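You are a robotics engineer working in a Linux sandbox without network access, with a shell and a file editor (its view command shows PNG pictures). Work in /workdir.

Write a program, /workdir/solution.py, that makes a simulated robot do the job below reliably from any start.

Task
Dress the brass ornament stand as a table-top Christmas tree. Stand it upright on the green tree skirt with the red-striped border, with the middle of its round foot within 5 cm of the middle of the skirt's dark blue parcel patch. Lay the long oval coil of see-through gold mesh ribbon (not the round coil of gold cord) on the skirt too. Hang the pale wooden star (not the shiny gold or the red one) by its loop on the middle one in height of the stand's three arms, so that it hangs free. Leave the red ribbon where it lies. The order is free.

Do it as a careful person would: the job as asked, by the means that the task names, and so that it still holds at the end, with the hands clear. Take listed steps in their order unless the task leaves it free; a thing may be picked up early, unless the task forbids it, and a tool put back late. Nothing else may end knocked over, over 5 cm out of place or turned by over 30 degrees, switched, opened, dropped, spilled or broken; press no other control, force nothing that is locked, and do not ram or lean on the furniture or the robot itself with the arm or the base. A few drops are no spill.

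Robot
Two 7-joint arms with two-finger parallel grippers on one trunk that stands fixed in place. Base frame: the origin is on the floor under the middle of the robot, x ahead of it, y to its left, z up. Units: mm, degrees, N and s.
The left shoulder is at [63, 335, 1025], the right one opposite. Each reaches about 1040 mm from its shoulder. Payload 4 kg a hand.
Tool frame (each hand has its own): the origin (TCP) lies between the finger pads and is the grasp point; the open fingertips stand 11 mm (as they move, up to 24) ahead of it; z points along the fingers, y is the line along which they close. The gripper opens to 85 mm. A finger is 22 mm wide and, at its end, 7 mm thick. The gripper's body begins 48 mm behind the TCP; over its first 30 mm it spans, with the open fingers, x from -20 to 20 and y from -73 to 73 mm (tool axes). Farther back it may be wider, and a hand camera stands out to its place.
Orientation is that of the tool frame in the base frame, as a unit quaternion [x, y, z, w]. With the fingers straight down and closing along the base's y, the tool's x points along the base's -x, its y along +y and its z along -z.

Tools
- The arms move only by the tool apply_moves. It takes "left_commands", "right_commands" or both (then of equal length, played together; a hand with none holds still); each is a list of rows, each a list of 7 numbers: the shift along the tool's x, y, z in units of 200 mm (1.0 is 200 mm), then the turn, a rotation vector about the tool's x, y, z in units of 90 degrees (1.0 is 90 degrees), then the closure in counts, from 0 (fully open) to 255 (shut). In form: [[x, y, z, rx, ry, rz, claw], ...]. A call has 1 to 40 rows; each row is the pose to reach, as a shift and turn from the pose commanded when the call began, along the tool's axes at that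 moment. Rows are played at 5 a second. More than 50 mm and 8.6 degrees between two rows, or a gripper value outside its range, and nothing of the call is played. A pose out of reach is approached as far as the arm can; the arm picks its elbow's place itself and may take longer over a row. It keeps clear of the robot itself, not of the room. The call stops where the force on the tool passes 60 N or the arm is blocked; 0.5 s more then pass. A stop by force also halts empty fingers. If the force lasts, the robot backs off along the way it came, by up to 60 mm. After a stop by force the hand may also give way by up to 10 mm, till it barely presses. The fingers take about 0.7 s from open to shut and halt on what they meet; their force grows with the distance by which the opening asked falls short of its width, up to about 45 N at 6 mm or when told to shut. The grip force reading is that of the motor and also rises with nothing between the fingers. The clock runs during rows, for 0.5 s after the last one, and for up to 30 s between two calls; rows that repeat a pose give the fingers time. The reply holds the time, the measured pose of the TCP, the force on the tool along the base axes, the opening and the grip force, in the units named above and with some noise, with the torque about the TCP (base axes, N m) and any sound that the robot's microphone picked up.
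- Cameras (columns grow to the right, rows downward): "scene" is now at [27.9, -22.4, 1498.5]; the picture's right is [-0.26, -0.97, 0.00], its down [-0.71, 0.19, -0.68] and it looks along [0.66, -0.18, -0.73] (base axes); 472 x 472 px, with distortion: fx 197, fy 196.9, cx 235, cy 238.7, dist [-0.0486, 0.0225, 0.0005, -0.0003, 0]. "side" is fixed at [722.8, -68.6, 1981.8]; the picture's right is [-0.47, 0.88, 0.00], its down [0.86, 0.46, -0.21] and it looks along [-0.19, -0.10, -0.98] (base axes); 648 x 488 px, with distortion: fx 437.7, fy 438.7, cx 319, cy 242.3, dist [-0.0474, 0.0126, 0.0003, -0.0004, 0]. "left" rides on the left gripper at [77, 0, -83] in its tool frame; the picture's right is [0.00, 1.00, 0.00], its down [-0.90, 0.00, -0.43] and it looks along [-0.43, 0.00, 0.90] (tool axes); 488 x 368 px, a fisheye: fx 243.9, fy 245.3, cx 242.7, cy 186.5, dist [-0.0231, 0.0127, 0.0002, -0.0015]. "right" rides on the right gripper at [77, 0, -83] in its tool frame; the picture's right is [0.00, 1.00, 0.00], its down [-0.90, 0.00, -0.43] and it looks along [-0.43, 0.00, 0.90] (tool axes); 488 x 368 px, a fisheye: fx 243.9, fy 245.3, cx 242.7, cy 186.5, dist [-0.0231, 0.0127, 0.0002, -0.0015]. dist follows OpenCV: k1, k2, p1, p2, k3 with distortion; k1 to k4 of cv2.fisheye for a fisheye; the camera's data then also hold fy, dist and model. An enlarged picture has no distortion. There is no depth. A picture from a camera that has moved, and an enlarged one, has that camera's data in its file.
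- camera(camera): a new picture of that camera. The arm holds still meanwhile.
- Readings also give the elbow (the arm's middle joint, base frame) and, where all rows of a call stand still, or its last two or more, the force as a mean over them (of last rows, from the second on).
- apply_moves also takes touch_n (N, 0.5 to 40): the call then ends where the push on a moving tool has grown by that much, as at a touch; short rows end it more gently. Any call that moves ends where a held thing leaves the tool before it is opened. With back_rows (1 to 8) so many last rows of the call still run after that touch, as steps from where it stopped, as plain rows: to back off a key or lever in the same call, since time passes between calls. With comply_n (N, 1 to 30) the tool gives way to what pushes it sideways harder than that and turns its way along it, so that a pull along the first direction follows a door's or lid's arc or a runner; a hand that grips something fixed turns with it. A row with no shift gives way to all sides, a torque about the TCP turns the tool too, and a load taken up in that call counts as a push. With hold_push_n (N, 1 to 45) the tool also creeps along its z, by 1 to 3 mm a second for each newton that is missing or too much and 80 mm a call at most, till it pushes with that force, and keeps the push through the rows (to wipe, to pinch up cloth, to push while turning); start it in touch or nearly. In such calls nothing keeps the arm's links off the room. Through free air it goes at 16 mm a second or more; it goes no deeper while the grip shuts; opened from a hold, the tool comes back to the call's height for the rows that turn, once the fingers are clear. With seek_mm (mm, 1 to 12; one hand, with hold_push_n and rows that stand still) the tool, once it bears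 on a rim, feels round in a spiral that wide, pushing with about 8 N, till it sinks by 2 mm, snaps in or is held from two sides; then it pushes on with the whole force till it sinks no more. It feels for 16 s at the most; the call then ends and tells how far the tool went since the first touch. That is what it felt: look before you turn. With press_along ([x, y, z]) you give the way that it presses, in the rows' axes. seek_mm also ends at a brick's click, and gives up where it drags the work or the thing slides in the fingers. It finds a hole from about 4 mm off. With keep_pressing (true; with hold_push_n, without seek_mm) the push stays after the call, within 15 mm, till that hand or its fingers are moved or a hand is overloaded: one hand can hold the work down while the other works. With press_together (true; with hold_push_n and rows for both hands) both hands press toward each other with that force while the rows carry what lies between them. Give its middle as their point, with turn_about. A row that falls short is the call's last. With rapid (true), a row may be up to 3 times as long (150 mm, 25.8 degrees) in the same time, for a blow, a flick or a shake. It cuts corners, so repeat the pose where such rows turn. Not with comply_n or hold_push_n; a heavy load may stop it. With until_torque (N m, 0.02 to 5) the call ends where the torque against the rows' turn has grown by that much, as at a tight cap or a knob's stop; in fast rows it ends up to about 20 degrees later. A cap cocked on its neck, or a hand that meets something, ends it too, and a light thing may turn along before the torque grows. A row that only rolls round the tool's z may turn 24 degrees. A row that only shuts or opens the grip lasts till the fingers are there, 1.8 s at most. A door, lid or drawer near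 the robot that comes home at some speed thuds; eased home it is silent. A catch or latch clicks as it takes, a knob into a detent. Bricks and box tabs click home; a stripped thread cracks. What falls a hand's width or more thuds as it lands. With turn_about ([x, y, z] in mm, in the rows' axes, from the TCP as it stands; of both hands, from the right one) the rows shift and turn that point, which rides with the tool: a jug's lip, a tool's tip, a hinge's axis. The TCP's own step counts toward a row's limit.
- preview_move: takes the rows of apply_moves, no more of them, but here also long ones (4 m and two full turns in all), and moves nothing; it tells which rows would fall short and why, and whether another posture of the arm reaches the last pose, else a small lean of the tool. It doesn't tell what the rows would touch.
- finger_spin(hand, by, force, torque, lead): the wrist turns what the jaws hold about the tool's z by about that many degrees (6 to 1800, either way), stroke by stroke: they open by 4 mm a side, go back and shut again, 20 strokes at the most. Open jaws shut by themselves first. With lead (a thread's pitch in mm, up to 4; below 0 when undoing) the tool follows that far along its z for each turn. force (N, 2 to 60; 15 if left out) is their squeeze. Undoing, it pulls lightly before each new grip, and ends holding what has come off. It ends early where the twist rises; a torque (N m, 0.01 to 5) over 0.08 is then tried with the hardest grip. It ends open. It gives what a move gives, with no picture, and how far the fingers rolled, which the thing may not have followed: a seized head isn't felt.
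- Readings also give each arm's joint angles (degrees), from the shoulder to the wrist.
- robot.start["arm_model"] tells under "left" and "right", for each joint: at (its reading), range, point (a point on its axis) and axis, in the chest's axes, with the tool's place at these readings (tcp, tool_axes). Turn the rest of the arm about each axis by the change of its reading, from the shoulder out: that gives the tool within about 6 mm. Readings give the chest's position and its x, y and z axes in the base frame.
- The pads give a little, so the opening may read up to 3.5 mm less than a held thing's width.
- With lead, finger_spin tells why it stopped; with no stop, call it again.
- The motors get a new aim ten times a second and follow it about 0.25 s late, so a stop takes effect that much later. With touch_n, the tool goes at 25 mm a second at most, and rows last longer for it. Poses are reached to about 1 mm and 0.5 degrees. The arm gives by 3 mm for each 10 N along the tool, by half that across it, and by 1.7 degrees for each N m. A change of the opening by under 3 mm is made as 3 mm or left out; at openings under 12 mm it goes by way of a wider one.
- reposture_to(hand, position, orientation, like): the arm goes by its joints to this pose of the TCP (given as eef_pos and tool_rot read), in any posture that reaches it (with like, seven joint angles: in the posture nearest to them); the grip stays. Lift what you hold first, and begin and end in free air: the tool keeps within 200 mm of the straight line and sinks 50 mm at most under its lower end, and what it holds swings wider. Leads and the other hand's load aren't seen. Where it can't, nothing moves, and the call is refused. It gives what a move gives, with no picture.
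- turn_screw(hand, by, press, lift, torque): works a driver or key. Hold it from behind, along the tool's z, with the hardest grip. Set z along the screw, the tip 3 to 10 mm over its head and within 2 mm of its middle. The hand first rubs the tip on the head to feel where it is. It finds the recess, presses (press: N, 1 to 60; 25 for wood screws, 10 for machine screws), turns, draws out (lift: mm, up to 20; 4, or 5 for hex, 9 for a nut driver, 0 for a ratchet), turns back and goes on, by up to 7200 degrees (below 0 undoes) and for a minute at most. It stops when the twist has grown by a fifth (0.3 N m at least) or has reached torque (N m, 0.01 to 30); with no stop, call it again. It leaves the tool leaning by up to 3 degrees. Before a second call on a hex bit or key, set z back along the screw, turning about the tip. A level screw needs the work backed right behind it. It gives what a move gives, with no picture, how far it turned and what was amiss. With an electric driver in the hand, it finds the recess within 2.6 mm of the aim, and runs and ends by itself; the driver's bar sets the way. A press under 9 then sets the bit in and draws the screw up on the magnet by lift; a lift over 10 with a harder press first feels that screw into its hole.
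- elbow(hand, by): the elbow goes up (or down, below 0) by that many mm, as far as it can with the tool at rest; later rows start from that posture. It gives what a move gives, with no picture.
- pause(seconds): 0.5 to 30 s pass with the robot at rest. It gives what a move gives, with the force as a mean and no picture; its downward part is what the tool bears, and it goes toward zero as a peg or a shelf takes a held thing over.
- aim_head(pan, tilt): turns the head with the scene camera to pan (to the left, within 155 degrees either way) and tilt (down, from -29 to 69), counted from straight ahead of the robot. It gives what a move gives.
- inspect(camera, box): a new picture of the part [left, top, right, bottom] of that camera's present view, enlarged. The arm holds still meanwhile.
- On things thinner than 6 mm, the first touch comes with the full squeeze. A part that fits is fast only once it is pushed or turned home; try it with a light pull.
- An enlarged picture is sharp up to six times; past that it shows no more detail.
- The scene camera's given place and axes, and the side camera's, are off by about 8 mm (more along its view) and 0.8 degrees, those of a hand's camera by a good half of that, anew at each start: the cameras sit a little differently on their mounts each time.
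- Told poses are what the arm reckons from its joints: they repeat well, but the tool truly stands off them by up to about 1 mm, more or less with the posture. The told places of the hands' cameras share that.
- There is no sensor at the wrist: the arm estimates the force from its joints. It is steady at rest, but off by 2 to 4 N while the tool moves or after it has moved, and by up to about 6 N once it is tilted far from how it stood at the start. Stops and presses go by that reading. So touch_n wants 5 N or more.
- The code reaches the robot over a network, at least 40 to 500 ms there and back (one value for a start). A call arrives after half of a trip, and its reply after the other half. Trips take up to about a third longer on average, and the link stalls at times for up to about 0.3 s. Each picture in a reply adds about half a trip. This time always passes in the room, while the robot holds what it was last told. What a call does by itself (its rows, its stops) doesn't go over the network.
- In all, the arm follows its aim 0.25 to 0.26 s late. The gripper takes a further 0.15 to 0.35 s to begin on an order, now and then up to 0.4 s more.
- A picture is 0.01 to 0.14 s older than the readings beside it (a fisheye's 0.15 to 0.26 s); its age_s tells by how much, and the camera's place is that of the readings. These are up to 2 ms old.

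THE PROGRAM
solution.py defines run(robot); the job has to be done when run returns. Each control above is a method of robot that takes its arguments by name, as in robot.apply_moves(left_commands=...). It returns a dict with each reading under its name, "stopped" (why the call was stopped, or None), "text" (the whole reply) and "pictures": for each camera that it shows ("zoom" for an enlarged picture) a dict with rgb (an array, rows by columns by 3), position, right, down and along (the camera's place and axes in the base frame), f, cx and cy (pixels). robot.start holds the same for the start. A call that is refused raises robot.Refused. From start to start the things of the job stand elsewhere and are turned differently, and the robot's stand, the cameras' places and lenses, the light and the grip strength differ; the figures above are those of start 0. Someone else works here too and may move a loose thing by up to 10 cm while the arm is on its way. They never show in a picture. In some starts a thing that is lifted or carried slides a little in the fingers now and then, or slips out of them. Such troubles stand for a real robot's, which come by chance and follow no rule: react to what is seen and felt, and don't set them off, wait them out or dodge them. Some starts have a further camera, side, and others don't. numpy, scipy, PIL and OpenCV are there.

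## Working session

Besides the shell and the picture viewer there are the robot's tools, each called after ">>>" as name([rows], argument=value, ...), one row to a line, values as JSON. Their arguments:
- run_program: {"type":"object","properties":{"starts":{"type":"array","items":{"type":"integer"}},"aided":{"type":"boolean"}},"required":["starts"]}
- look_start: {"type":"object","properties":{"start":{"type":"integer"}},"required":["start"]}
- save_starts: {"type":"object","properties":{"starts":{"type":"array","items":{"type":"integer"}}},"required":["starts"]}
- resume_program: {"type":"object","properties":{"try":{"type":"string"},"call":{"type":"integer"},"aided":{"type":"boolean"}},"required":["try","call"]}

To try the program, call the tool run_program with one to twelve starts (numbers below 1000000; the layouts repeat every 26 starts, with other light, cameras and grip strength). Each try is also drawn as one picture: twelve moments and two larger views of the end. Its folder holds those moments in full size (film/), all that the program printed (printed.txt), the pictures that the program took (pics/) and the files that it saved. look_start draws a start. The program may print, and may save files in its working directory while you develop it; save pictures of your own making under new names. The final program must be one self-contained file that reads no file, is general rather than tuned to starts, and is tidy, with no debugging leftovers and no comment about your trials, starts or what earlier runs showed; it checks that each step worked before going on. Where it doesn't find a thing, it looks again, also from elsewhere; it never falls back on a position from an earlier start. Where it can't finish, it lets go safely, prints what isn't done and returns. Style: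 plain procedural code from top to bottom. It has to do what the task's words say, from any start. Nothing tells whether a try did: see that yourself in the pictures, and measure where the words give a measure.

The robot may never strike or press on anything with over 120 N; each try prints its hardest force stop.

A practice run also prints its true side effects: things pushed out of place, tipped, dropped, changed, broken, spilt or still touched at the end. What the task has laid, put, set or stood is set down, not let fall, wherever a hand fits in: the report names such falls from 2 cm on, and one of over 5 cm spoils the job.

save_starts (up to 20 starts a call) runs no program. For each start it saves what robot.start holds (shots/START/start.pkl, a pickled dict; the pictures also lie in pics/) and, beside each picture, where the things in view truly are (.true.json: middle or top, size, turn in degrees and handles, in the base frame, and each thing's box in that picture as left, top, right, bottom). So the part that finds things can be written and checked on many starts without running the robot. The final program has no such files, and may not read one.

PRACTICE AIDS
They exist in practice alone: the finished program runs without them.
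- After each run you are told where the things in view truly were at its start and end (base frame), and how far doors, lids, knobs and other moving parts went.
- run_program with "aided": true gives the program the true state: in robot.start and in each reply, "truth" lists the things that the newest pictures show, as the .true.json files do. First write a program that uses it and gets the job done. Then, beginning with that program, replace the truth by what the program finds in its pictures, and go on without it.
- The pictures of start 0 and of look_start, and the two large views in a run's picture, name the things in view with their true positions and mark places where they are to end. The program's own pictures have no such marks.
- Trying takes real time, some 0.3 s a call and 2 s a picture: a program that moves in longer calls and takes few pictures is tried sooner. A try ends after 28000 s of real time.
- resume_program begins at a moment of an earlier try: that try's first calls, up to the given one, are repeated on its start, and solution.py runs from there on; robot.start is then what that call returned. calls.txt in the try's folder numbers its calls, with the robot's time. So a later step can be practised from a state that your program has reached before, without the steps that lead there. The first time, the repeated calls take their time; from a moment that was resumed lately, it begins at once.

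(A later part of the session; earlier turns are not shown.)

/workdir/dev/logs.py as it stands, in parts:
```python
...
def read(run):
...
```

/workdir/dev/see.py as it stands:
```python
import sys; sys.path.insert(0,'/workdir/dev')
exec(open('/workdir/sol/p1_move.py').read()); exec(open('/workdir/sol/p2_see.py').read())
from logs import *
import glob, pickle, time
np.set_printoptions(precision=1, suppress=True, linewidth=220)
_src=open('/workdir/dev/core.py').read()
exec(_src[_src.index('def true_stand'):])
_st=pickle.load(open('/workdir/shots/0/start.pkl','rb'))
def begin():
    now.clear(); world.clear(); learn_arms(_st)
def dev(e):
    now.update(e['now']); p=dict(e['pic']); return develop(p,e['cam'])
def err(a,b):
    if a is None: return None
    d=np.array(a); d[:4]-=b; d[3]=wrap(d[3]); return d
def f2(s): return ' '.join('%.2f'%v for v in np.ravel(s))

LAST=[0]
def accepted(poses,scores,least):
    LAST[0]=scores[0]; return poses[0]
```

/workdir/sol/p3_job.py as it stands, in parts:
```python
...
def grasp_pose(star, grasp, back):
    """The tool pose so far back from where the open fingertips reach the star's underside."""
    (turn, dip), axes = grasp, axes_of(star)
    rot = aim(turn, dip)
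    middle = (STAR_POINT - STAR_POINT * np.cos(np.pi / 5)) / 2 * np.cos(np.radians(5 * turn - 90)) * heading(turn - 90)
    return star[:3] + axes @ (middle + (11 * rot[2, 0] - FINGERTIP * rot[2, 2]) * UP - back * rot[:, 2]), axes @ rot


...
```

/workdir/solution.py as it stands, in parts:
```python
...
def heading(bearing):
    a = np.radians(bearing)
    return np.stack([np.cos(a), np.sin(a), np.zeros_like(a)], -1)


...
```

```bash
cd /workdir && diff sol_v19/p3_job.py sol/p3_job.py; diff sol_v19/p1_move.py sol/p1_move.py; diff sol_v19/p2_see.py sol/p2_see.py; ls dev; cat dev/hooks.py dev/hooks2.py; tail -40 solution.py
```

```text
212c212,215
<     """Lift the stand and carry it in short legs. Where the pole has slid, rise by as much before going on; gives the slide."""
---
>     """Lift the stand and carry it in short legs. Where the pole has slid, rise by as much before going on.
> 
>     If the hand does not bear the stand and no slide is seen, the stand has tilted in the fingers: the carry ends there.
>     """
215,223c218,231
<     zero, slide = sight_sag(robot, turn, 0.0), 0.0
<     for stop in np.linspace(start, end, legs + 1):
<         for _ in range(2 * TRIES):
<             if not (move(robot, "right", stop[:3] + slide * UP, aim(stop[3], POLE_DIP), speed=70) and holds_pole()):
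<                 return slide
<             last, slide = slide, max(sight_sag(robot, turn, zero + slide) - zero, 0)
<             if slide < last + 6:
<                 break
<     return slide
---
>     stops, zero, slide = list(np.linspace(start, end, legs + 1)[1:]), sight_sag(robot, turn, 0.0), 0.0
>     borne = now["right_contact_force"][2] / 2 - 9.81 * STAND_MASS / 3
>     for _ in range(legs + 3 * TRIES):
>         here = tool_pose("right")[0]
>         if here[2] < start[2] + slide - 9:
>             if not move(robot, "right", np.r_[here[:2], start[2] + slide], speed=70):
>                 return
>         elif not stops or now["right_contact_force"][2] > borne:
>             return
>         elif move(robot, "right", stops[0][:3] + slide * UP, aim(stops[0][3], POLE_DIP), speed=35, touch=7):
>             stops.pop(0)
>         if not holds_pole():
>             return
>         slide = max(sight_sag(robot, turn, zero + slide) - zero, 0)
238c246
<         slide = guide_stand(robot, *stand_route(world["stand"][:3], spot, take, leave)[2:4], turn)
---
>         guide_stand(robot, *stand_route(world["stand"][:3], spot, take, leave)[2:4], turn)
244c252
<         if slide > 15:
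---
>         if tool_pose("right")[0][2] > spot[2] + POLE_GRIP + 15:
300,302c308,310
<         set_grip(robot, "right", SHUT)
<         if holds_star():
<             failed.clear()
---
>         set_grip(robot, "right", HALF_SHUT)   # on a miss, fingers that shut would pinch up the cloth
>     if holds_star():
>         failed.clear()
304c312
<         grasp = None
---
>         set_grip(robot, "right", OPEN)
14c14
< OPEN, SHUT = 0, 255
---
> OPEN, HALF_SHUT, SHUT = 0, 120, 255
base.py
both.sh
build.sh
c1.py
c2.py
c3.py
cat.py
core.py
drop.py
drop2.py
ends.py
ends2.py
events.py
ex1.py
ex2.py
ex3.py
ex4.py
ex5.py
exp1.py
exp2.py
f1.py
f2.py
f3.py
final_v17.py
final_v18.py
final_v19.py
foot.py
hooks.py
hooks2.py
hov.py
k1.py
k2.py
k3.py
k4.py
k5.py
k6.py
k7.py
k8.py
kin.py
kin2.py
logs.py
mont.py
moved.py
p3_old.py
probe.py
rep.py
rise.py
s1.py
see.py
skirtmoved.py
sl2.py
sl3.py
slides.py
slips.py
stack.py
steps.py
stub_see.py
summ.py
t1.py
t2.py
t3.py
t4.py
t5.py
t6.py
v1.py
v10.py
v11.py
v12.py
v13.py
v14.py
v15.py
v16.py
v17.py
v18.py
v19.py
v2.py
v3.py
v4.py
v5.py
v6.py
v7.py
v8.py
v9.py
vis.py
w1.py
w2.py
w3.py
x1.py
x10.py
x2.py
x3.py
x4.py
x5.py
x6.py
x7.py
x8.py
x9.py


# ======================= development hooks =======================
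import traceback as _tb, pickle as _pickle, time as _time
np.set_printoptions(precision=1, suppress=True, linewidth=200)
_LOG = []
_OUT = open('trace.txt', 'w'); _print = print
def print(*a, **k):
    _print(*a, file=_OUT, flush=True)
    if not str(a[0]).startswith('  '): _print(*a)

_TRUE = {}
class _Spy:
    def __init__(self, robot):
        self._r = robot; self.Refused = robot.Refused; self.start = robot.start; self.n = 0
        self._truth(robot.start)
    def _truth(self, r):
        for t in r.get('truth', []) or []:
            old = _TRUE.get(t['name'])
            if old and 'centre' in t and t['name'] in ('brass ornament stand', 'wooden star ornament', 'gold wired mesh ribbon', 'tree skirt') and np.linalg.norm(np.array(old['centre']) - t['centre']) > 3:
                print('      ## TRUE', self.n, t['name'], old['centre'], '->', t['centre'], t.get('yaw'), t.get('tilt'))
            _TRUE[t['name']] = t
    def __getattr__(self, name):
        f = getattr(self._r, name)
        def call(**kw):
            try:
                r = f(**kw)
            except self._r.Refused as e:
                print('   REFUSED', name, e); raise
            self.n += 1
            self._truth(r)
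            hand = kw.get('hand') or ('left' if 'left_commands' in kw else 'right' if 'right_commands' in kw else None)
            if hand and name != 'preview_move':
                extra = [l for l in r['text'].split('\n') if l.split(':')[0] not in r and 'allow a turn' not in l]
                print('   #%d t%.0f %s %s p%s q%s F%s o%.1f/%.0f %s %s' % (self.n, r['t'], name[:6], hand[0], np.round(r[hand + '_eef_pos']).astype(int).tolist(), np.round(r[hand + '_joint angles']).astype(int).tolist(), r[hand + '_contact_force'], r[hand + '_opening'], r[hand + '_grip_force'], r['stopped'] or '', ' | '.join(extra)[:200]))
            if r.get('pictures'):
                pic = dict(list(r['pictures'].values())[0])
                pic['rgb'] = cv2.imencode('.png', pic['rgb'])[1]
                _LOG.append(dict(n=self.n, tag=[f.name for f in _tb.extract_stack()[3:-1] if f.name not in ('run','_run_code','_run_module_code','run_path','<module>')], kw=kw, pic=pic, truth={k: v for k, v in _TRUE.items()}, seen=[t['name'] for t in r.get('truth', []) or []],
                                 now={k: v for k, v in now.items() if k.startswith(('left_', 'right_'))}, world={k: (np.copy(v) if v is not None else None) for k, v in world.items()}))
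            return r
        return call
_run = run
def run(robot):
    t0 = _time.process_time()
    try:
        _run(_Spy(robot))
    finally:
        _pickle.dump(_LOG, open('log.pkl', 'wb'))
        print('cpu %.0f s' % (_time.process_time() - t0))

# ---- wrap finders and steps for the trace
def _true(name):
    try:
        if name == 'stand':
            st = _TRUE['brass ornament stand']
            return np.array([*(np.array(st['centre']) + 17.5 * heading(st['yaw']))[:2], st['foot_top_z'][0], wrap(st['yaw'] + 115)])
        if name == 'star':
            t = _TRUE['wooden star ornament']; b = wrap(t['yaw'] + 90)
            return np.r_[np.array(t['centre']) * [1, 1, 0] + t['foot_top_z'][0] * UP - 23 * heading(b), b]
        t = _TRUE['gold wired mesh ribbon']; c = np.array(t['corners'])[:, :2]
        v = np.linalg.svd(c - c.mean(0))[2][0]
        return np.r_[t['centre'][:2], t['foot_top_z'][0], bearing_of(v * np.sign(v[0]))]
    except KeyError:
        return None
_accepted = accepted
def accepted(poses, scores, least):
    f = _tb.extract_stack()[-2].name
    name = {'find_coil': 'coil', 'find_star': 'star', 'find_post': 'stand', 'find_stand': 'stand', 'find_arms': 'stand', 'find_held_stand': 'stand'}.get(f)
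    t = _true(name) if name else None
    e = ''
    if t is not None:
        e = poses[0][:4] - t; e[3] = wrap(e[3])
    print('    @', f, poses[0], '%.2f' % scores[0], 'ok' if scores[0] >= least else 'REJECTED', 'err', e)
    return _accepted(poses, scores, least)
def _wrap_step(name):
    f = globals()[name]
    def g(*a, **k):
        print('  >', name, *[x for x in a[1:] if isinstance(x, (str, bool, tuple, list))], k or '')
        r = f(*a, **k)
        print('  <', name, r, 't%.0f' % now['t'])
        return r
    globals()[name] = g
for _n in ('survey', 'locate', 'carry_ribbon', 'lay_ribbon', 'carry_stand', 'place_stand', 'pick_star', 'put_star_down', 'thread_loop', 'thread_star', 'star_hangs', 'hang_star'):
    _wrap_step(_n)
_scores_of = scores_of
def scores_of(pictures, evidence, poses, blur=0.0):
    s = _scores_of(pictures, evidence, poses, blur)
    if _tb.extract_stack()[-2].name == 'coil_is_under': print('    @ coil check %.2f' % s[0])
    return s
_survey = survey
def survey(robot):
    r = _survey(robot)
    if r: print('  table %.1f patch' % world['table'], world['patch'], 'true', np.array(_TRUE['tree skirt']['centre'][:2]) + [-34, 84] if 'tree skirt' in _TRUE else '')
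    return r

_sight_sag = sight_sag
def sight_sag(robot, turn, default):
    s = _sight_sag(robot, turn, default); t = _true('stand')
    print('    @@ sag %.1f true %s' % (s, '' if t is None else '%.1f' % (tool_pose('right')[0][2] - POLE_GRIP - t[2])))
    return s
        def call(**kw):
            try:
                r = f(**kw)
            except self._r.Refused as e:
                print('   REFUSED', name, e); raise
            self.n += 1
            self._truth(r)
            hand = kw.get('hand') or ('left' if 'left_commands' in kw else 'right' if 'right_commands' in kw else None)
            if hand and name != 'preview_move':
                extra = [l for l in r['text'].split('\n') if l.split(':')[0] not in r and 'allow a turn' not in l]
                print('   #%d t%.0f %s %s p%s q%s F%s o%.1f/%.0f %s %s' % (self.n, r['t'], name[:6], hand[0], np.round(r[hand + '_eef_pos']).astype(int).tolist(), np.round(r[hand + '_joint angles']).astype(int).tolist(), r[hand + '_contact_force'], r[hand + '_opening'], r[hand + '_grip_force'], r['stopped'] or '', ' | '.join(extra)[:200]))
            if r.get('pictures'):
                pic = dict(list(r['pictures'].values())[0])
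                pic['rgb'] = cv2.imencode('.png', pic['rgb'])[1]
                _LOG.append(dict(n=self.n, tag=[f.name for f in _tb.extract_stack()[3:-1] if f.name not in ('run','_run_code','_run_module_code','run_path','<module>')], kw=kw, pic=pic, truth={k: v for k, v in _TRUE.items()}, seen=[t['name'] for t in r.get('truth', []) or []],
                                 now={k: v for k, v in now.items() if k.startswith(('left_', 'right_'))}, world={k: (np.copy(v) if v is not None else None) for k, v in world.items()}))
            return r
        return call
_run = run
def run(robot):
    t0 = _time.process_time()
    try:
        _run(_Spy(robot))
    finally:
        _pickle.dump(_LOG, open('log.pkl', 'wb'))
        print('cpu %.0f s' % (_time.process_time() - t0))

def _run(robot):
    now.clear(); world.clear(); keep(robot.start); learn_arms(robot.start)
    now["left grip"] = now["right grip"] = OPEN
    set_grip(robot, "right", 27)
    print(robot.start['text'])
    start = joints("right"); goal = np.array([49, 46, 11, 80, 14, 70, -131.0])
    for t in (1, 0.5, 0.25):
        q = start + t * (goal - start); tcp, tool, _, _ = forward("right", q)
        try:
            r = keep(robot.reposture_to(hand="right", position=tcp[0].tolist(), like=q.tolist(), orientation=Rotation.from_matrix(tool[0]).as_quat().tolist()))
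            print('ok', t, r['stopped'], r['right_eef_pos']); break
        except robot.Refused as e:
            print('refused', t, e)
```

```bash
cd /workdir && ls -t dev | head -12; for f in dev/x9.py dev/x10.py dev/drop.py dev/drop2.py dev/skirtmoved.py; do echo "=== $f"; cat $f; done; ls runs | tail -20; sed -n 20,60p runs/051_start198/calls.txt | cut -c1-200
```

```text
k8.py
probe.py
k7.py
k6.py
k5.py
final_v19.py
skirtmoved.py
k4.py
k3.py
k2.py
k1.py
rise.py
=== dev/x9.py
exec(open('/workdir/dev/see.py').read()); exec(open('/workdir/sol/p3_job.py').read())
import os, re
from multiprocessing import Pool
runs={}
for f in sorted(glob.glob('runs/02[4-7]_*')+glob.glob('runs/03[0-3]_*'))[::-1]:
    if os.path.exists(f+'/log.pkl'): runs.setdefault(int(f.split('start')[1]),f)
K=[0]
def route_gaps(hand, starts, ends, carrying, farthest):
    t = np.linspace(0, 1, 17)[1:, None, None]
    q = (starts + t * (ends - starts)).reshape(-1, 7)
    tcp, tool, _, _ = forward(hand, q)
    gap = np.minimum(clearance(hand, q), np.maximum(farthest - tcp[:, 0], tcp[:, 2] - world["table"] - 280))
    if carrying:
        loop, height = tcp + tool @ HELD_LOOP, tcp[:, 2] - world["table"]
        gap = np.minimum(gap, np.minimum(depth_in("top", tcp) - K[0] * np.maximum(height - 100, 0), 380 - height))
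        gap = np.minimum(gap, np.minimum(loop[:, 2] - world["table"] - COIL_HEIGHT, stand_distance(loop) - 20))
    return gap.reshape(16, -1)
def job(k):
    f=runs[k]; L=read(f); begin()
    T=open(f+'/trace.txt').read()
    if '> thread_star' not in T: return None
    q0=eval(re.findall(r' r p\[.*?\] q(\[.*?\])', T[:T.index('> thread_star')])[-1])
    I=[i for i,e in enumerate(L) if 'thread_star' in e['tag']]
    if not I: return None
    i=I[0]; now.update(L[i-1]['now']); W=dict(L[i]['world']); W['table']=float(W['table']); world.update(W); now['right_joint angles']=q0
    if 'top' not in world: return None
    out=[]
    for K[0] in (0,1,1.5):
        q,_,ease=hang_postures(world['stand'][None]); merits=np.where(ease>5,comfort('right',q)+0.5*np.minimum(ease,20),-np.inf); routes=[]
        while len(routes)<3 and merits.max(initial=-np.inf)>-np.inf:
            best=np.argmax(merits); cost,way=plan_route('right',q[best],True); routes.append((0.04*cost-merits[best],way)); merits[np.abs(q-q[best]).max(1)<60]=-np.inf
        cost,way=min(routes,key=lambda r:r[0]); way=[np.array(q0,float)]+way[::-1]
        Q=np.vstack([np.linspace(a,b,20) for a,b in zip(way,way[1:])]); tcp,tool,_,_=forward('right',Q)
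        h=tcp[:,2]-world['table']; d=depth_in('top',tcp); hi=h>140
        out.append([d[hi].min(), h.max(), clearance('right',Q).min(), np.linalg.norm(np.diff(tcp,axis=0),axis=1).sum(), cost])
    return k,np.array(out)
R=[r for r in Pool(6).map(job,list(runs)) if r]
A=np.array([r[1] for r in R]); print(len(A))
for j in range(3): print('depth when high', np.percentile(A[:,j,0],[0,10,25,50]), 'max h',np.percentile(A[:,j,1],[50,90,100]),'clear',np.percentile(A[:,j,2],[0,10,50]),'len',np.percentile(A[:,j,3],[50,90]),'inf',np.isinf(A[:,j,4]).sum())
=== dev/x10.py
exec(open('/workdir/dev/see.py').read()); exec(open('/workdir/sol/p3_job.py').read())
T={130:(577,89,726,66),131:(562,11,726,-35),132:(612,18,776,-35),133:(508,111,676,66),134:(614,61,776,15),135:(569,91,726,65),136:(613,106,776,65),137:(566,110,726,65),138:(576,86,726,65),139:(506,14,676,-35),141:(608,22,776,-35)}
ims=[]
for s,t in T.items():
    L=read('runs/033_start%d'%s); begin(); k=max(i for i,e in enumerate(L) if 'carry_ribbon' in e['tag'])
    e=L[k+1]; world.update(e['world']); bed=world['coil'].copy(); sk=np.array(t[2:])
    P=dev(e); c=find_coil([P],bed)
    true=np.r_[t[:2],bed[2],bed[3]]; d=turned(true[:3]-bed[:3],-bed[3])
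    print(s,'bed',bed[:2]-sk,'b %.0f'%bed[3],'margins plan',depth_in('skirt',np.array(coil_axis(bed)))-59,'true',depth_in('skirt',np.array(coil_axis(true)))-59,'off along/left',d[:2],'seen b %.0f'%(c[3]%180),'skirt ymax %.0f'%(world['skirt'][:,1].max()-sk[1]))
    # rectified view at skirt level
    xs=np.arange(250,-330,-1.); ys=np.arange(330,-330,-1.)
    G=np.stack(np.meshgrid(xs,ys,indexing='ij'),-1)+sk; G=np.concatenate([G,np.full(G.shape[:2]+(1,),float(world['patch'][2]))],-1)
    ims.append(cv2.remap(P['rgb'],np.float32(project(P,G)),None,cv2.INTER_CUBIC))
montage(ims[:6],3,'hov',W=530)
=== dev/drop.py

# ---- practice only: open the fingers once in front of the arm, to exercise the recovery
_sight_loop = sight_loop
_N = [0]
def sight_loop(robot, near):
    _N[0] += 1
    if _N[0] == 2:
        k = int(abs(robot.start['left_joint angles'][0]) * 10) % 3
        shift_by(robot, 'right', -(0, 6, 10)[k] * heading(world['stand'][3]) + (0, 25, -25)[k] * heading(world['stand'][3] + 90) * 0)
        set_grip(robot, 'right', OPEN); set_grip(robot, 'right', OPEN); set_grip(robot, 'right', SHUT)
        print('  !! dropped')
    return _sight_loop(robot, near)
=== dev/drop2.py

# ---- practice only: open the fingers once in each carry, to exercise the recovery
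_DONE = set(); _RNG = []
def _drop(robot, hand, name):
    _DONE.add(name)
    set_grip(robot, hand, OPEN); set_grip(robot, hand, OPEN)
    if name != 'stand': set_grip(robot, hand, SHUT)
    print('  !! dropped', name, tool_pose(hand)[0])
def _u(robot):
    if not _RNG: _RNG.append(np.random.default_rng(int(abs(robot.start['left_joint angles'][0]) * 10)))
    return _RNG[0].uniform()
_glide = glide
def glide(robot, hand, poses, speed=150.0, touch=None):
    if hand == 'left' and len(poses) == 4 and 'coil' not in _DONE:
        k = int(_u(robot) * 4)
        if k: _glide(robot, hand, poses[:k], speed)
        _drop(robot, hand, 'coil'); return False
    return _glide(robot, hand, poses, speed, touch)
_keep = keep; _ROBOT = []
def keep(reply):
    _keep(reply)
    st = [f.name for f in _tb.extract_stack()]
    if st[-2] == 'travel' and 'thread_star' in st and 'star' not in _DONE and (_u(_ROBOT[0]) < 0.5):
        _drop(_ROBOT[0], 'right', 'star')
    return reply
_survey2 = survey
def survey(robot):
    _ROBOT.append(robot); return _survey2(robot)
=== dev/skirtmoved.py

# ---- practice only: falsify the belief about the skirt once, as if it had been moved after the last look
_follow = follow_skirt
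_N = [0]
def follow_skirt(pictures):
    before = world['patch'].copy()
    _follow(pictures)
    print('follow: patch', before, '->', world['patch'])
    _N[0] += 1
    if _N[0] == 1:
        d = np.array([-30.0, -70.0, 0])
        world['patch'] = world['patch'] + d; world['skirt'] = world['skirt'] + d[:2]
        print('belief shifted by', d)
051_start196
051_start197
051_start198
051_start199
051_start200
051_start201
052_start198
052_start199
053_start198
054_start198
055_start198
056_start198
057_start199
058_start199
059_start199
060_start199
061_start199
062_start199
063_start199
064_start199
20 54.9 s reposture_to
21 57.5 s reposture_to
22 60.0 s reposture_to
23 60.2 s camera
24 60.6 s inspect
25 61.4 s camera
26 65.2 s reposture_to
27 67.9 s reposture_to
28 70.7 s reposture_to
29 73.6 s reposture_to
30 76.2 s reposture_to
31 76.4 s camera
32 78.9 s apply_moves
33 79.1 s camera
34 83.5 s apply_moves
35 85.8 s apply_moves
36 85.9 s camera
37 86.3 s inspect
38 88.1 s apply_moves
39 88.2 s camera
40 88.7 s inspect
41 90.4 s apply_moves
42 90.6 s camera
43 91.0 s inspect
44 92.7 s apply_moves
45 92.9 s camera
46 93.3 s inspect
47 95.0 s apply_moves
48 95.2 s camera
49 95.6 s inspect
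50 97.3 s apply_moves
51 97.5 s camera
52 97.9 s inspect
53 99.9 s apply_moves
54 100.0 s camera
55 100.5 s inspect
56 102.2 s apply_moves
57 102.4 s camera
58 102.8 s inspect
59 104.5 s apply_moves
60 104.7 s camera
```

```bash
cd /workdir && python3 - <<'E'
p='sol/p3_job.py'; s=open(p).read()
old='''np.cos(np.radians(5 * turn - 90)) * heading(turn - 90)
'''
new=old+'''    if 45 < dip < 90:   # bring the fingertips' lower corners up to the star's point
        middle += 3.5 * heading(turn)
'''
assert old in s
open(p,'w').write(s.replace(old,new))
E
bash dev/build.sh final && cp solution.py dev/final_v20a.py && bash dev/build.sh
```

```text
1288 solution.py
1389 solution.py
```

>>> run_program(starts=[198,199,201], aided=true)

```text
start 198: the program ran to its end; ended at 412 s after 209 calls; force stops 0; side effects: none; picture: runs/065_start198/film.png
truly, at the start (base frame, mm): brass ornament stand middle [640.0, -380.0, 952.0], turned -106.0 degrees; tree skirt middle [676.0, 15.0, 766.0], its own corners [[529.0, -136.0, 771.0], [530.0, -136.0, 776.0], [529.0, -136.0, 762.0], [529.0, -136.0, 767.0]], 26% lying open; gold wired mesh ribbon middle [658.0, 331.0, 792.0], its own corners [[520.0, 325.0, 760.0], [520.0, 325.0, 823.0], [681.0, 392.0, 823.0], [681.0, 392.0, 760.0]], 14% lying open; wooden star ornament middle [380.0, -153.0, 764.0], turned 180.0 degrees; middle arm of the stand top [704.0, -386.0, 1022.0], turned 99.0 degrees
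truly, at the end (base frame, mm): brass ornament stand middle [671.0, 98.0, 962.0], turned 145.0 degrees; tree skirt middle [676.0, 15.0, 766.0], its own corners [[529.0, -136.0, 771.0], [530.0, -136.0, 776.0], [529.0, -136.0, 762.0], [529.0, -136.0, 767.0]], 26% lying open; gold wired mesh ribbon middle [510.0, 35.0, 807.0], its own corners [[553.0, -97.0, 777.0], [558.0, -95.0, 840.0], [450.0, 25.0, 841.0], [448.0, 25.0, 778.0]], 15% lying open; wooden star ornament middle [645.0, 39.0, 978.0], turned -10.0 degrees; middle arm of the stand top [645.0, 39.0, 1032.0], turned -10.0 degrees; gold cord garland middle [464.0, 597.0, 765.0]; red ribbon middle [596.0, 431.0, 762.0], its own corners [[825.0, 462.0, 767.0], [825.0, 399.0, 767.0], [363.0, 399.0, 762.0], [363.0, 462.0, 762.0]], 38% lying open; pine cone ornament middle [375.0, 780.0, 810.0], turned -90.0 degrees; pine cone ornament middle [450.0, 780.0, 810.0], turned -90.0 degrees; banded green bauble middle [668.0, 525.0, 798.0], turned -135.0 degrees; matte green bauble middle [668.0, 596.0, 798.0], turned -135.0 degrees; silver bell ornament middle [525.0, 780.0, 806.0], turned -90.0 degrees
truly, parts that move: right back drawer slides from 0 (shut) to 320 (open) mm: 0 at the start, 0 to 0 on the way, 0 at the end; middle back drawer slides from 0 (shut) to 320 (open) mm: 0 at the start, 0 to 0 on the way, 0 at the end
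cpu 43 s

start 199: the program ran to its end; ended at 359 s after 203 calls; force stops 0; side effects: none; picture: runs/065_start199/film.png
truly, at the start (base frame, mm): brass ornament stand middle [729.0, -311.0, 952.0], turned -127.0 degrees; tree skirt middle [776.0, 65.0, 766.0], its own corners [[629.0, -86.0, 771.0], [630.0, -86.0, 776.0], [629.0, -86.0, 762.0], [629.0, -86.0, 767.0]], 26% lying open; gold wired mesh ribbon middle [758.0, 381.0, 792.0], its own corners [[620.0, 375.0, 760.0], [620.0, 375.0, 823.0], [781.0, 442.0, 823.0], [781.0, 442.0, 760.0]], 14% lying open; wooden star ornament middle [480.0, -103.0, 764.0], turned 180.0 degrees; middle arm of the stand top [787.0, -340.0, 1022.0], turned 78.0 degrees
truly, at the end (base frame, mm): brass ornament stand middle [768.0, 147.0, 962.0], turned 151.0 degrees; tree skirt middle [776.0, 65.0, 766.0], its own corners [[629.0, -86.0, 771.0], [630.0, -86.0, 776.0], [629.0, -86.0, 762.0], [629.0, -86.0, 767.0]], 26% lying open; gold wired mesh ribbon middle [608.0, 109.0, 806.0], its own corners [[665.0, -20.0, 772.0], [669.0, -19.0, 835.0], [534.0, 105.0, 841.0], [537.0, 107.0, 778.0]], 16% lying open; wooden star ornament middle [748.0, 88.0, 978.0], turned -10.0 degrees; middle arm of the stand top [748.0, 86.0, 1032.0], turned -4.0 degrees; gold cord garland middle [564.0, 647.0, 765.0]; red ribbon middle [696.0, 481.0, 762.0], its own corners [[925.0, 512.0, 767.0], [925.0, 449.0, 767.0], [463.0, 449.0, 762.0], [463.0, 512.0, 762.0]], 38% lying open
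truly, parts that move: right back drawer slides from 0 (shut) to 320 (open) mm: 0 at the start, 0 to 0 on the way, 0 at the end; middle back drawer slides from 0 (shut) to 320 (open) mm: 0 at the start, 0 to 0 on the way, 0 at the end
cpu 46 s

start 201: the program ran to its end; ended at 337 s after 187 calls; force stops 0; side effects: none; picture: runs/065_start201/film.png
truly, at the start (base frame, mm): brass ornament stand middle [559.0, -397.0, 952.0], turned 34.0 degrees; tree skirt middle [776.0, 65.0, 766.0], its own corners [[629.0, -86.0, 771.0], [630.0, -86.0, 776.0], [629.0, -86.0, 762.0], [629.0, -86.0, 767.0]], 26% lying open; gold wired mesh ribbon middle [758.0, 381.0, 792.0], its own corners [[620.0, 375.0, 760.0], [620.0, 375.0, 823.0], [781.0, 442.0, 823.0], [781.0, 442.0, 760.0]], 14% lying open; wooden star ornament middle [480.0, -103.0, 764.0], turned 180.0 degrees; middle arm of the stand top [514.0, -351.0, 1022.0], turned -121.0 degrees
truly, at the end (base frame, mm): brass ornament stand middle [768.0, 148.0, 962.0], turned 141.0 degrees; tree skirt middle [776.0, 65.0, 766.0], its own corners [[629.0, -86.0, 771.0], [630.0, -86.0, 776.0], [629.0, -86.0, 762.0], [629.0, -86.0, 767.0]], 26% lying open; gold wired mesh ribbon middle [610.0, 108.0, 806.0], its own corners [[667.0, -21.0, 772.0], [670.0, -20.0, 835.0], [531.0, 102.0, 841.0], [531.0, 102.0, 778.0]], 15% lying open; wooden star ornament middle [738.0, 90.0, 978.0], turned -12.0 degrees; middle arm of the stand top [738.0, 91.0, 1032.0], turned -14.0 degrees; gold cord garland middle [564.0, 647.0, 765.0]; red ribbon middle [696.0, 481.0, 762.0], its own corners [[925.0, 512.0, 767.0], [925.0, 449.0, 767.0], [463.0, 449.0, 762.0], [463.0, 512.0, 762.0]], 38% lying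 open
truly, parts that move: right back drawer slides from 0 (shut) to 320 (open) mm: 0 at the start, 0 to 0 on the way, 0 at the end; middle back drawer slides from 0 (shut) to 320 (open) mm: 0 at the start, 0 to 0 on the way, 0 at the end
cpu 39 s
```

```bash
cd /workdir && for s in 198 199; do echo "=== $s"; sed -n '/> carry_stand/,/< place_stand/p' runs/065_start$s/trace.txt | grep -v 'find_held\|repost' | cut -c1-190 | head -75; done
```

```text
=== 198
  > carry_stand [] 
    @ find_post [ 633.5 -398.3  763.6   10.1] 0.69 ok err [-1.6 -1.4  3.6  1.1]
   #32 t78 apply_ r p[603, -460, 861] q[-52, 64, -16, 79, 128, -74, -43] F[-0.3, -0.9, -1.6] o85.1/0  
    @ find_post [ 634.5 -398.2  763.9   10.1] 0.60 ok err [-0.7 -1.4  3.9  1.1]
   #34 t82 apply_ r p[634, -399, 849] q[-46, 64, -18, 82, 123, -67, -42] F[-0.7, -0.8, 0.6] o85.1/0  
   #35 t85 apply_ r p[634, -399, 849] q[-46, 64, -18, 82, 123, -67, -41] F[-0.8, -1.6, 0.7] o11.5/38  
    @@ sag -1.9 true 3.9
      ## TRUE 38 brass ornament stand [640.0, -380.0, 952.0] -> [640.0, -380.0, 990.0] -106.0 0
   #38 t87 apply_ r p[635, -398, 886] q[-46, 60, -19, 83, 124, -68, -44] F[-0.5, 2.6, -10.8] o11.5/38  
    @@ sag -2.3 true 4.4
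      ## TRUE 41 brass ornament stand [640.0, -380.0, 990.0] -> [643.0, -346.0, 991.0] -111.0 0
   #41 t91 apply_ r p[636, -364, 888] q[-46, 57, -21, 93, 116, -59, -40] F[0.9, 0.5, -7.6] o11.5/37  
    @@ sag -2.1 true 5.5
      ## TRUE 44 brass ornament stand [644.0, -347.0, 991.0] -> [645.0, -313.0, 990.0] -115.0 0
   #44 t94 apply_ r p[637, -331, 886] q[-45, 55, -24, 101, 107, -51, -32] F[0.5, 0.5, -8.0] o11.5/38  
    @@ sag -1.7 true 4.2
      ## TRUE 47 brass ornament stand [645.0, -313.0, 990.0] -> [648.0, -281.0, 992.0] -120.0 0
   #47 t97 apply_ r p[639, -297, 888] q[-45, 55, -30, 108, 93, -43, -21] F[-0.7, 0.5, -9.4] o11.5/37  
    @@ sag -1.4 true 5.0
      ## TRUE 50 brass ornament stand [648.0, -281.0, 991.0] -> [651.0, -247.0, 990.0] -124.0 0
   #50 t100 apply_ r p[640, -263, 887] q[-42, 54, -32, 115, 75, -39, -8] F[0.2, -0.7, -8.7] o11.5/38  
    @@ sag -1.2 true 5.0
      ## TRUE 53 brass ornament stand [651.0, -247.0, 990.0] -> [654.0, -215.0, 992.0] -129.0 0
   #53 t104 apply_ r p[642, -230, 888] q[-34, 52, -30, 120, 54, -43, 5] F[0.9, -0.7, -8.6] o11.5/37  
    @@ sag 0.2 true 5.0
      ## TRUE 56 brass ornament stand [653.0, -215.0, 991.0] -> [657.0, -182.0, 983.0] -135.0 1
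   #56 t107 apply_ r p[643, -196, 889] q[-26, 51, -28, 124, 37, -48, 13] F[-1.0, 0.2, -9.9] o11.5/38  
    @@ sag 8.6 true 15.7
      ## TRUE 59 brass ornament stand [657.0, -182.0, 983.0] -> [659.0, -149.0, 991.0] -139.0 1
   #59 t110 apply_ r p[644, -162, 897] q[-16, 49, -27, 127, 22, -53, 17] F[-0.2, -1.6, -8.9] o11.5/38  
    @@ sag 6.9 true 15.1
      ## TRUE 62 brass ornament stand [659.0, -149.0, 992.0] -> [663.0, -117.0, 990.0] -144.0 1
   #62 t114 apply_ r p[647, -129, 896] q[-6, 49, -26, 127, 7, -57, 20] F[-0.5, -0.2, -8.9] o11.5/38  
    @@ sag 7.1 true 14.5
      ## TRUE 65 brass ornament stand [663.0, -117.0, 990.0] -> [664.0, -84.0, 990.0] -149.0 1
   #65 t117 apply_ r p[647, -94, 896] q[3, 49, -26, 126, -7, -61, 22] F[0.7, 1.0, -8.9] o11.5/38  
    @@ sag 9.2 true 14.1
      ## TRUE 68 brass ornament stand [664.0, -84.0, 991.0] -> [667.0, -53.0, 992.0] -154.0 1
   #68 t120 apply_ r p[650, -62, 898] q[12, 49, -26, 122, -22, -62, 25] F[-0.6, 0.9, -9.5] o11.5/38  
    @@ sag 10.0 true 14.8
      ## TRUE 71 brass ornament stand [667.0, -53.0, 992.0] -> [667.0, -20.0, 993.0] -158.0 1
   #71 t124 apply_ r p[650, -28, 899] q[20, 50, -26, 117, -33, -64, 27] F[0.6, 0.4, -9.6] o11.5/38  
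    @@ sag 8.8 true 14.3
      ## TRUE 74 brass ornament stand [667.0, -20.0, 994.0] -> [670.0, 13.0, 992.0] -163.0 1
   #74 t128 apply_ r p[652, 7, 898] q[26, 52, -27, 109, -46, -66, 33] F[-0.2, -0.2, -9.6] o11.5/38  
    @@ sag 8.9 true 15.3
      ## TRUE 77 brass ornament stand [671.0, 13.0, 993.0] -> [672.0, 44.0, 992.0] -167.0 1
   #77 t131 apply_ r p[653, 40, 898] q[32, 54, -27, 102, -54, -67, 37] F[-0.4, 1.7, -9.3] o11.5/38  
    @@ sag 9.3 true 15.1
      ## TRUE 80 brass ornament stand [672.0, 44.0, 992.0] -> [674.0, 76.0, 991.0] -172.0 1
   #80 t134 apply_ r p[655, 74, 897] q[37, 58, -27, 92, -63, -70, 42] F[-0.8, -1.5, -8.9] o11.5/38  
    @@ sag 10.1 true 15.3
      ## TRUE 83 brass ornament stand [674.0, 76.0, 991.0] -> [675.0, 109.0, 993.0] -177.0 1
   #83 t137 apply_ r p[655, 108, 899] q[42, 62, -28, 80, -70, -73, 50] F[-0.5, 0.9, -10.3] o11.5/38  
    @@ sag 9.8 true 15.8
      ## TRUE 86 brass ornament stand [675.0, 109.0, 992.0] -> [675.0, 109.0, 963.0] -177.0 1
   #86 t143 apply_ r p[656, 108, 869] q[42, 65, -27, 80, -69, -73, 47] F[-1.2, 1.5, -5.7] o11.5/38 stopped in row 19 (right hand): the force on the tool changed by as much as was asked; the 
      ## TRUE 87 brass ornament stand [675.0, 109.0, 963.0] -> [672.0, 109.0, 962.0] -177.0 0
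   #87 t145 apply_ r p[656, 107, 867] q[42, 65, -27, 80, -69, -73, 47] F[0.8, 1.6, 0.1] o85.1/0  
   #88 t147 apply_ r p[656, 107, 867] q[42, 65, -27, 80, -69, -73, 47] F[0.7, 1.6, 0.1] o85.1/0  
   #89 t150 apply_ r p[509, 124, 894] q[53, 59, -31, 92, -78, -86, 38] F[1.0, 3.1, -2.0] o85.1/0  
  < carry_stand None t150
  > locate right stand 
    @ find_stand [655.4 110.3 771.2 298.1] 0.68 ok err [0.8 2.2 1.2 0.1]
  < locate True t161
  > carry_stand [] 
    @ find_post [652.4 105.5 776.2 298.1] 0.84 ok err [-2.1 -2.5  6.2  0.1]
   #100 t174 apply_ r p[614, 48, 873] q[-16, 70, -57, 111, 12, -29, 54] F[-0.2, -0.1, 0.8] o85.1/0  
    @ find_post [653.3 106.5 775.7 298.1] 0.66 ok err [-1.2 -1.6  5.7  0.1]
   #102 t179 apply_ r p[653, 107, 860] q[-8, 73, -56, 99, 10, -25, 54] F[-0.4, 1.3, 0.2] o85.1/0  
   #103 t181 apply_ r p[654, 106, 861] q[-8, 73, -56, 99, 10, -25, 54] F[-1.7, 1.9, 1.4] o11.5/38  
    @@ sag 2.6 true 5.8
      ## TRUE 106 brass ornament stand [672.0, 109.0, 962.0] -> [672.0, 110.0, 1000.0] -177.0 0
   #106 t184 apply_ r p[654, 107, 898] q[-8, 68, -56, 99, 7, -23, 52] F[-0.6, 1.4, -10.4] o11.5/38  
    @@ sag 2.3 true 6.4
=== 199
  > carry_stand [] 
    @ find_post [ 717.7 -325.4  763.   349.9] 0.66 ok err [-0.7 -0.4  3.   1.9]
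   #30 t70 apply_ r p[685, -386, 860] q[-28, 63, 9, 78, 101, -80, -39] F[-1.4, -2.4, -0.9] o85.3/0  
    @ find_post [ 717.4 -325.7  764.2  349.9] 0.51 ok err [-1.1 -0.7  4.2  1.9]
   #32 t74 apply_ r p[717, -325, 849] q[-22, 64, 7, 78, 97, -75, -41] F[-0.7, -1.3, -0.7] o85.3/0  
   #33 t76 apply_ r p[717, -326, 849] q[-22, 64, 7, 78, 97, -75, -41] F[-0.5, -1.1, 0.0] o11.6/27  
    @@ sag 6.8 true 4.1
      ## TRUE 36 brass ornament stand [729.0, -311.0, 952.0] -> [728.0, -311.0, 990.0] -127.0 0
   #36 t78 apply_ r p[717, -325, 887] q[-22, 60, 7, 79, 98, -76, -44] F[-2.0, -0.2, -10.8] o11.6/27  
    @@ sag 6.5 true 4.7
      ## TRUE 39 brass ornament stand [729.0, -311.0, 990.0] -> [732.0, -277.0, 991.0] -130.0 0
   #39 t81 apply_ r p[720, -291, 887] q[-19, 57, 5, 85, 93, -70, -40] F[0.1, -1.8, -9.7] o11.6/27  
    @@ sag 6.5 true 5.4
      ## TRUE 42 brass ornament stand [732.0, -278.0, 991.0] -> [736.0, -244.0, 990.0] -133.0 0
   #42 t84 apply_ r p[722, -257, 886] q[-16, 55, 4, 91, 87, -65, -37] F[-1.6, -1.5, -9.0] o11.6/26  
    @@ sag 5.8 true 4.5
      ## TRUE 45 brass ornament stand [736.0, -244.0, 990.0] -> [739.0, -210.0, 991.0] -137.0 0
   #45 t87 apply_ r p[725, -223, 888] q[-12, 53, 2, 96, 79, -59, -33] F[-1.5, -0.9, -8.3] o11.6/27  
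    @@ sag 5.5 true 4.6
      ## TRUE 48 brass ornament stand [739.0, -210.0, 991.0] -> [742.0, -176.0, 991.0] -139.0 0
   #48 t90 apply_ r p[727, -188, 887] q[-9, 52, 0, 100, 71, -55, -28] F[-0.8, -0.6, -8.8] o11.6/27  
    @@ sag 6.0 true 5.2
      ## TRUE 51 brass ornament stand [742.0, -176.0, 990.0] -> [745.0, -144.0, 991.0] -143.0 0
   #51 t92 apply_ r p[729, -154, 887] q[-4, 52, -1, 103, 60, -52, -24] F[1.3, -0.9, -8.4] o11.6/27  
    @@ sag 6.4 true 4.3
      ## TRUE 54 brass ornament stand [745.0, -144.0, 991.0] -> [748.0, -109.0, 990.0] -146.0 0
   #54 t96 apply_ r p[731, -119, 887] q[1, 51, -1, 104, 50, -50, -19] F[1.2, 0.6, -10.2] o11.6/27  
    @@ sag 5.8 true 3.9
      ## TRUE 57 brass ornament stand [748.0, -109.0, 991.0] -> [751.0, -76.0, 991.0] -150.0 0
   #57 t98 apply_ r p[734, -85, 887] q[8, 51, -1, 105, 38, -47, -15] F[0.7, -1.6, -10.9] o11.6/27  
    @@ sag 5.0 true 3.8
      ## TRUE 60 brass ornament stand [751.0, -76.0, 990.0] -> [754.0, -43.0, 991.0] -152.0 0
   #60 t101 apply_ r p[737, -51, 888] q[14, 51, 0, 105, 27, -46, -11] F[0.7, 1.4, -9.7] o11.6/27  
    @@ sag 4.7 true 4.5
      ## TRUE 63 brass ornament stand [754.0, -43.0, 991.0] -> [757.0, -8.0, 991.0] -155.0 0
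   #63 t105 apply_ r p[739, -16, 887] q[21, 51, 1, 103, 17, -43, -9] F[1.3, -0.7, -9.3] o11.6/26  
    @@ sag 4.8 true 4.4
      ## TRUE 66 brass ornament stand [757.0, -8.0, 991.0] -> [760.0, 24.0, 991.0] -159.0 0
   #66 t108 apply_ r p[741, 18, 887] q[29, 52, 4, 100, 5, -41, -6] F[2.2, -0.5, -10.5] o11.6/27  
    @@ sag 4.0 true 4.3
      ## TRUE 69 brass ornament stand [760.0, 24.0, 991.0] -> [762.0, 59.0, 991.0] -162.0 0
   #69 t110 apply_ r p[743, 53, 887] q[36, 54, 8, 96, -6, -38, -3] F[2.1, -2.4, -9.6] o11.6/27  
    @@ sag 4.8 true 5.2
      ## TRUE 72 brass ornament stand [762.0, 59.0, 991.0] -> [765.0, 92.0, 990.0] -165.0 0
   #72 t113 apply_ r p[746, 87, 886] q[43, 56, 12, 91, -17, -33, 0] F[1.5, -0.4, -11.5] o11.6/27  
    @@ sag 4.1 true 4.5
      ## TRUE 75 brass ornament stand [765.0, 92.0, 990.0] -> [768.0, 125.0, 992.0] -168.0 0
   #75 t116 apply_ r p[748, 121, 888] q[51, 58, 18, 85, -30, -27, 4] F[2.7, -0.4, -8.8] o11.6/26  
    @@ sag 4.1 true 4.1
      ## TRUE 78 brass ornament stand [768.0, 125.0, 991.0] -> [770.0, 157.0, 990.0] -172.0 0
   #78 t119 apply_ r p[750, 155, 887] q[59, 63, 28, 77, -48, -20, 11] F[1.3, -1.6, -9.1] o11.6/27  
    @@ sag 3.8 true 5.0
      ## TRUE 81 brass ornament stand [771.0, 157.0, 990.0] -> [771.0, 157.0, 963.0] -172.0 0
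   #81 t123 apply_ r p[751, 155, 859] q[58, 65, 26, 77, -46, -22, 9] F[1.2, 1.5, -5.8] o11.6/27 stopped in row 18 (right hand): the force on the tool changed by as much as was asked; the com
   #82 t126 apply_ r p[751, 155, 858] q[58, 66, 26, 77, -46, -23, 8] F[0.7, 0.4, -0.5] o85.3/0  
   #83 t128 apply_ r p[751, 155, 858] q[58, 66, 26, 77, -46, -23, 8] F[0.7, 0.4, -0.6] o85.3/0  
   #84 t131 apply_ r p[608, 116, 885] q[68, 53, 22, 105, -44, -39, 2] F[2.0, 1.2, -0.2] o85.3/0  
  < carry_stand None t131
  > locate right stand 
    @ find_stand [750.9 156.1 773.  303.4] 0.61 ok err [-2.7  0.6  3.   0.4]
  < locate True t137
  > carry_stand [] 
    @ find_post [750.6 152.9 774.9 303.4] 0.69 ok err [-3.1 -2.6  4.9  0.4]
   #93 t147 apply_ r p[712, 96, 872] q[6, 61, -27, 89, 47, -29, -6] F[-1.1, -0.1, -2.7] o85.3/0  
    @ find_post [751.3 154.8 774.3 303.4] 0.59 ok err [-2.4 -0.8  4.3  0.4]
   #95 t151 apply_ r p[751, 154, 860] q[10, 68, -29, 74, 51, -21, -10] F[-1.6, -1.9, -0.5] o85.3/0  
   #96 t153 apply_ r p[751, 154, 860] q[10, 68, -29, 74, 51, -21, -10] F[-1.6, -1.8, -0.4] o11.6/27  
    @@ sag 5.2 true 4.7
   #99 t155 apply_ r p[750, 154, 899] q[9, 64, -32, 75, 53, -17, -12] F[-2.0, 0.8, -2.1] o11.6/27  
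    @@ sag 43.5 true 43.7
      ## TRUE 102 brass ornament stand [771.0, 158.0, 962.0] -> [771.0, 158.0, 997.0] -171.0 0
   #102 t157 apply_ r p[751, 154, 933] q[7, 62, -37, 75, 57, -12, -15] F[-0.9, -0.4, -12.6] o11.6/27  
    @@ sag 43.9 true 44.2
      ## TRUE 105 brass ornament stand [771.0, 158.0, 997.0] -> [770.0, 153.0, 1001.0] 170.0 0
   #105 t160 apply_ r p[751, 156, 937] q[37, 53, 5, 82, 9, -24, -11] F[0.9, -0.1, -9.6] o11.6/27  
```

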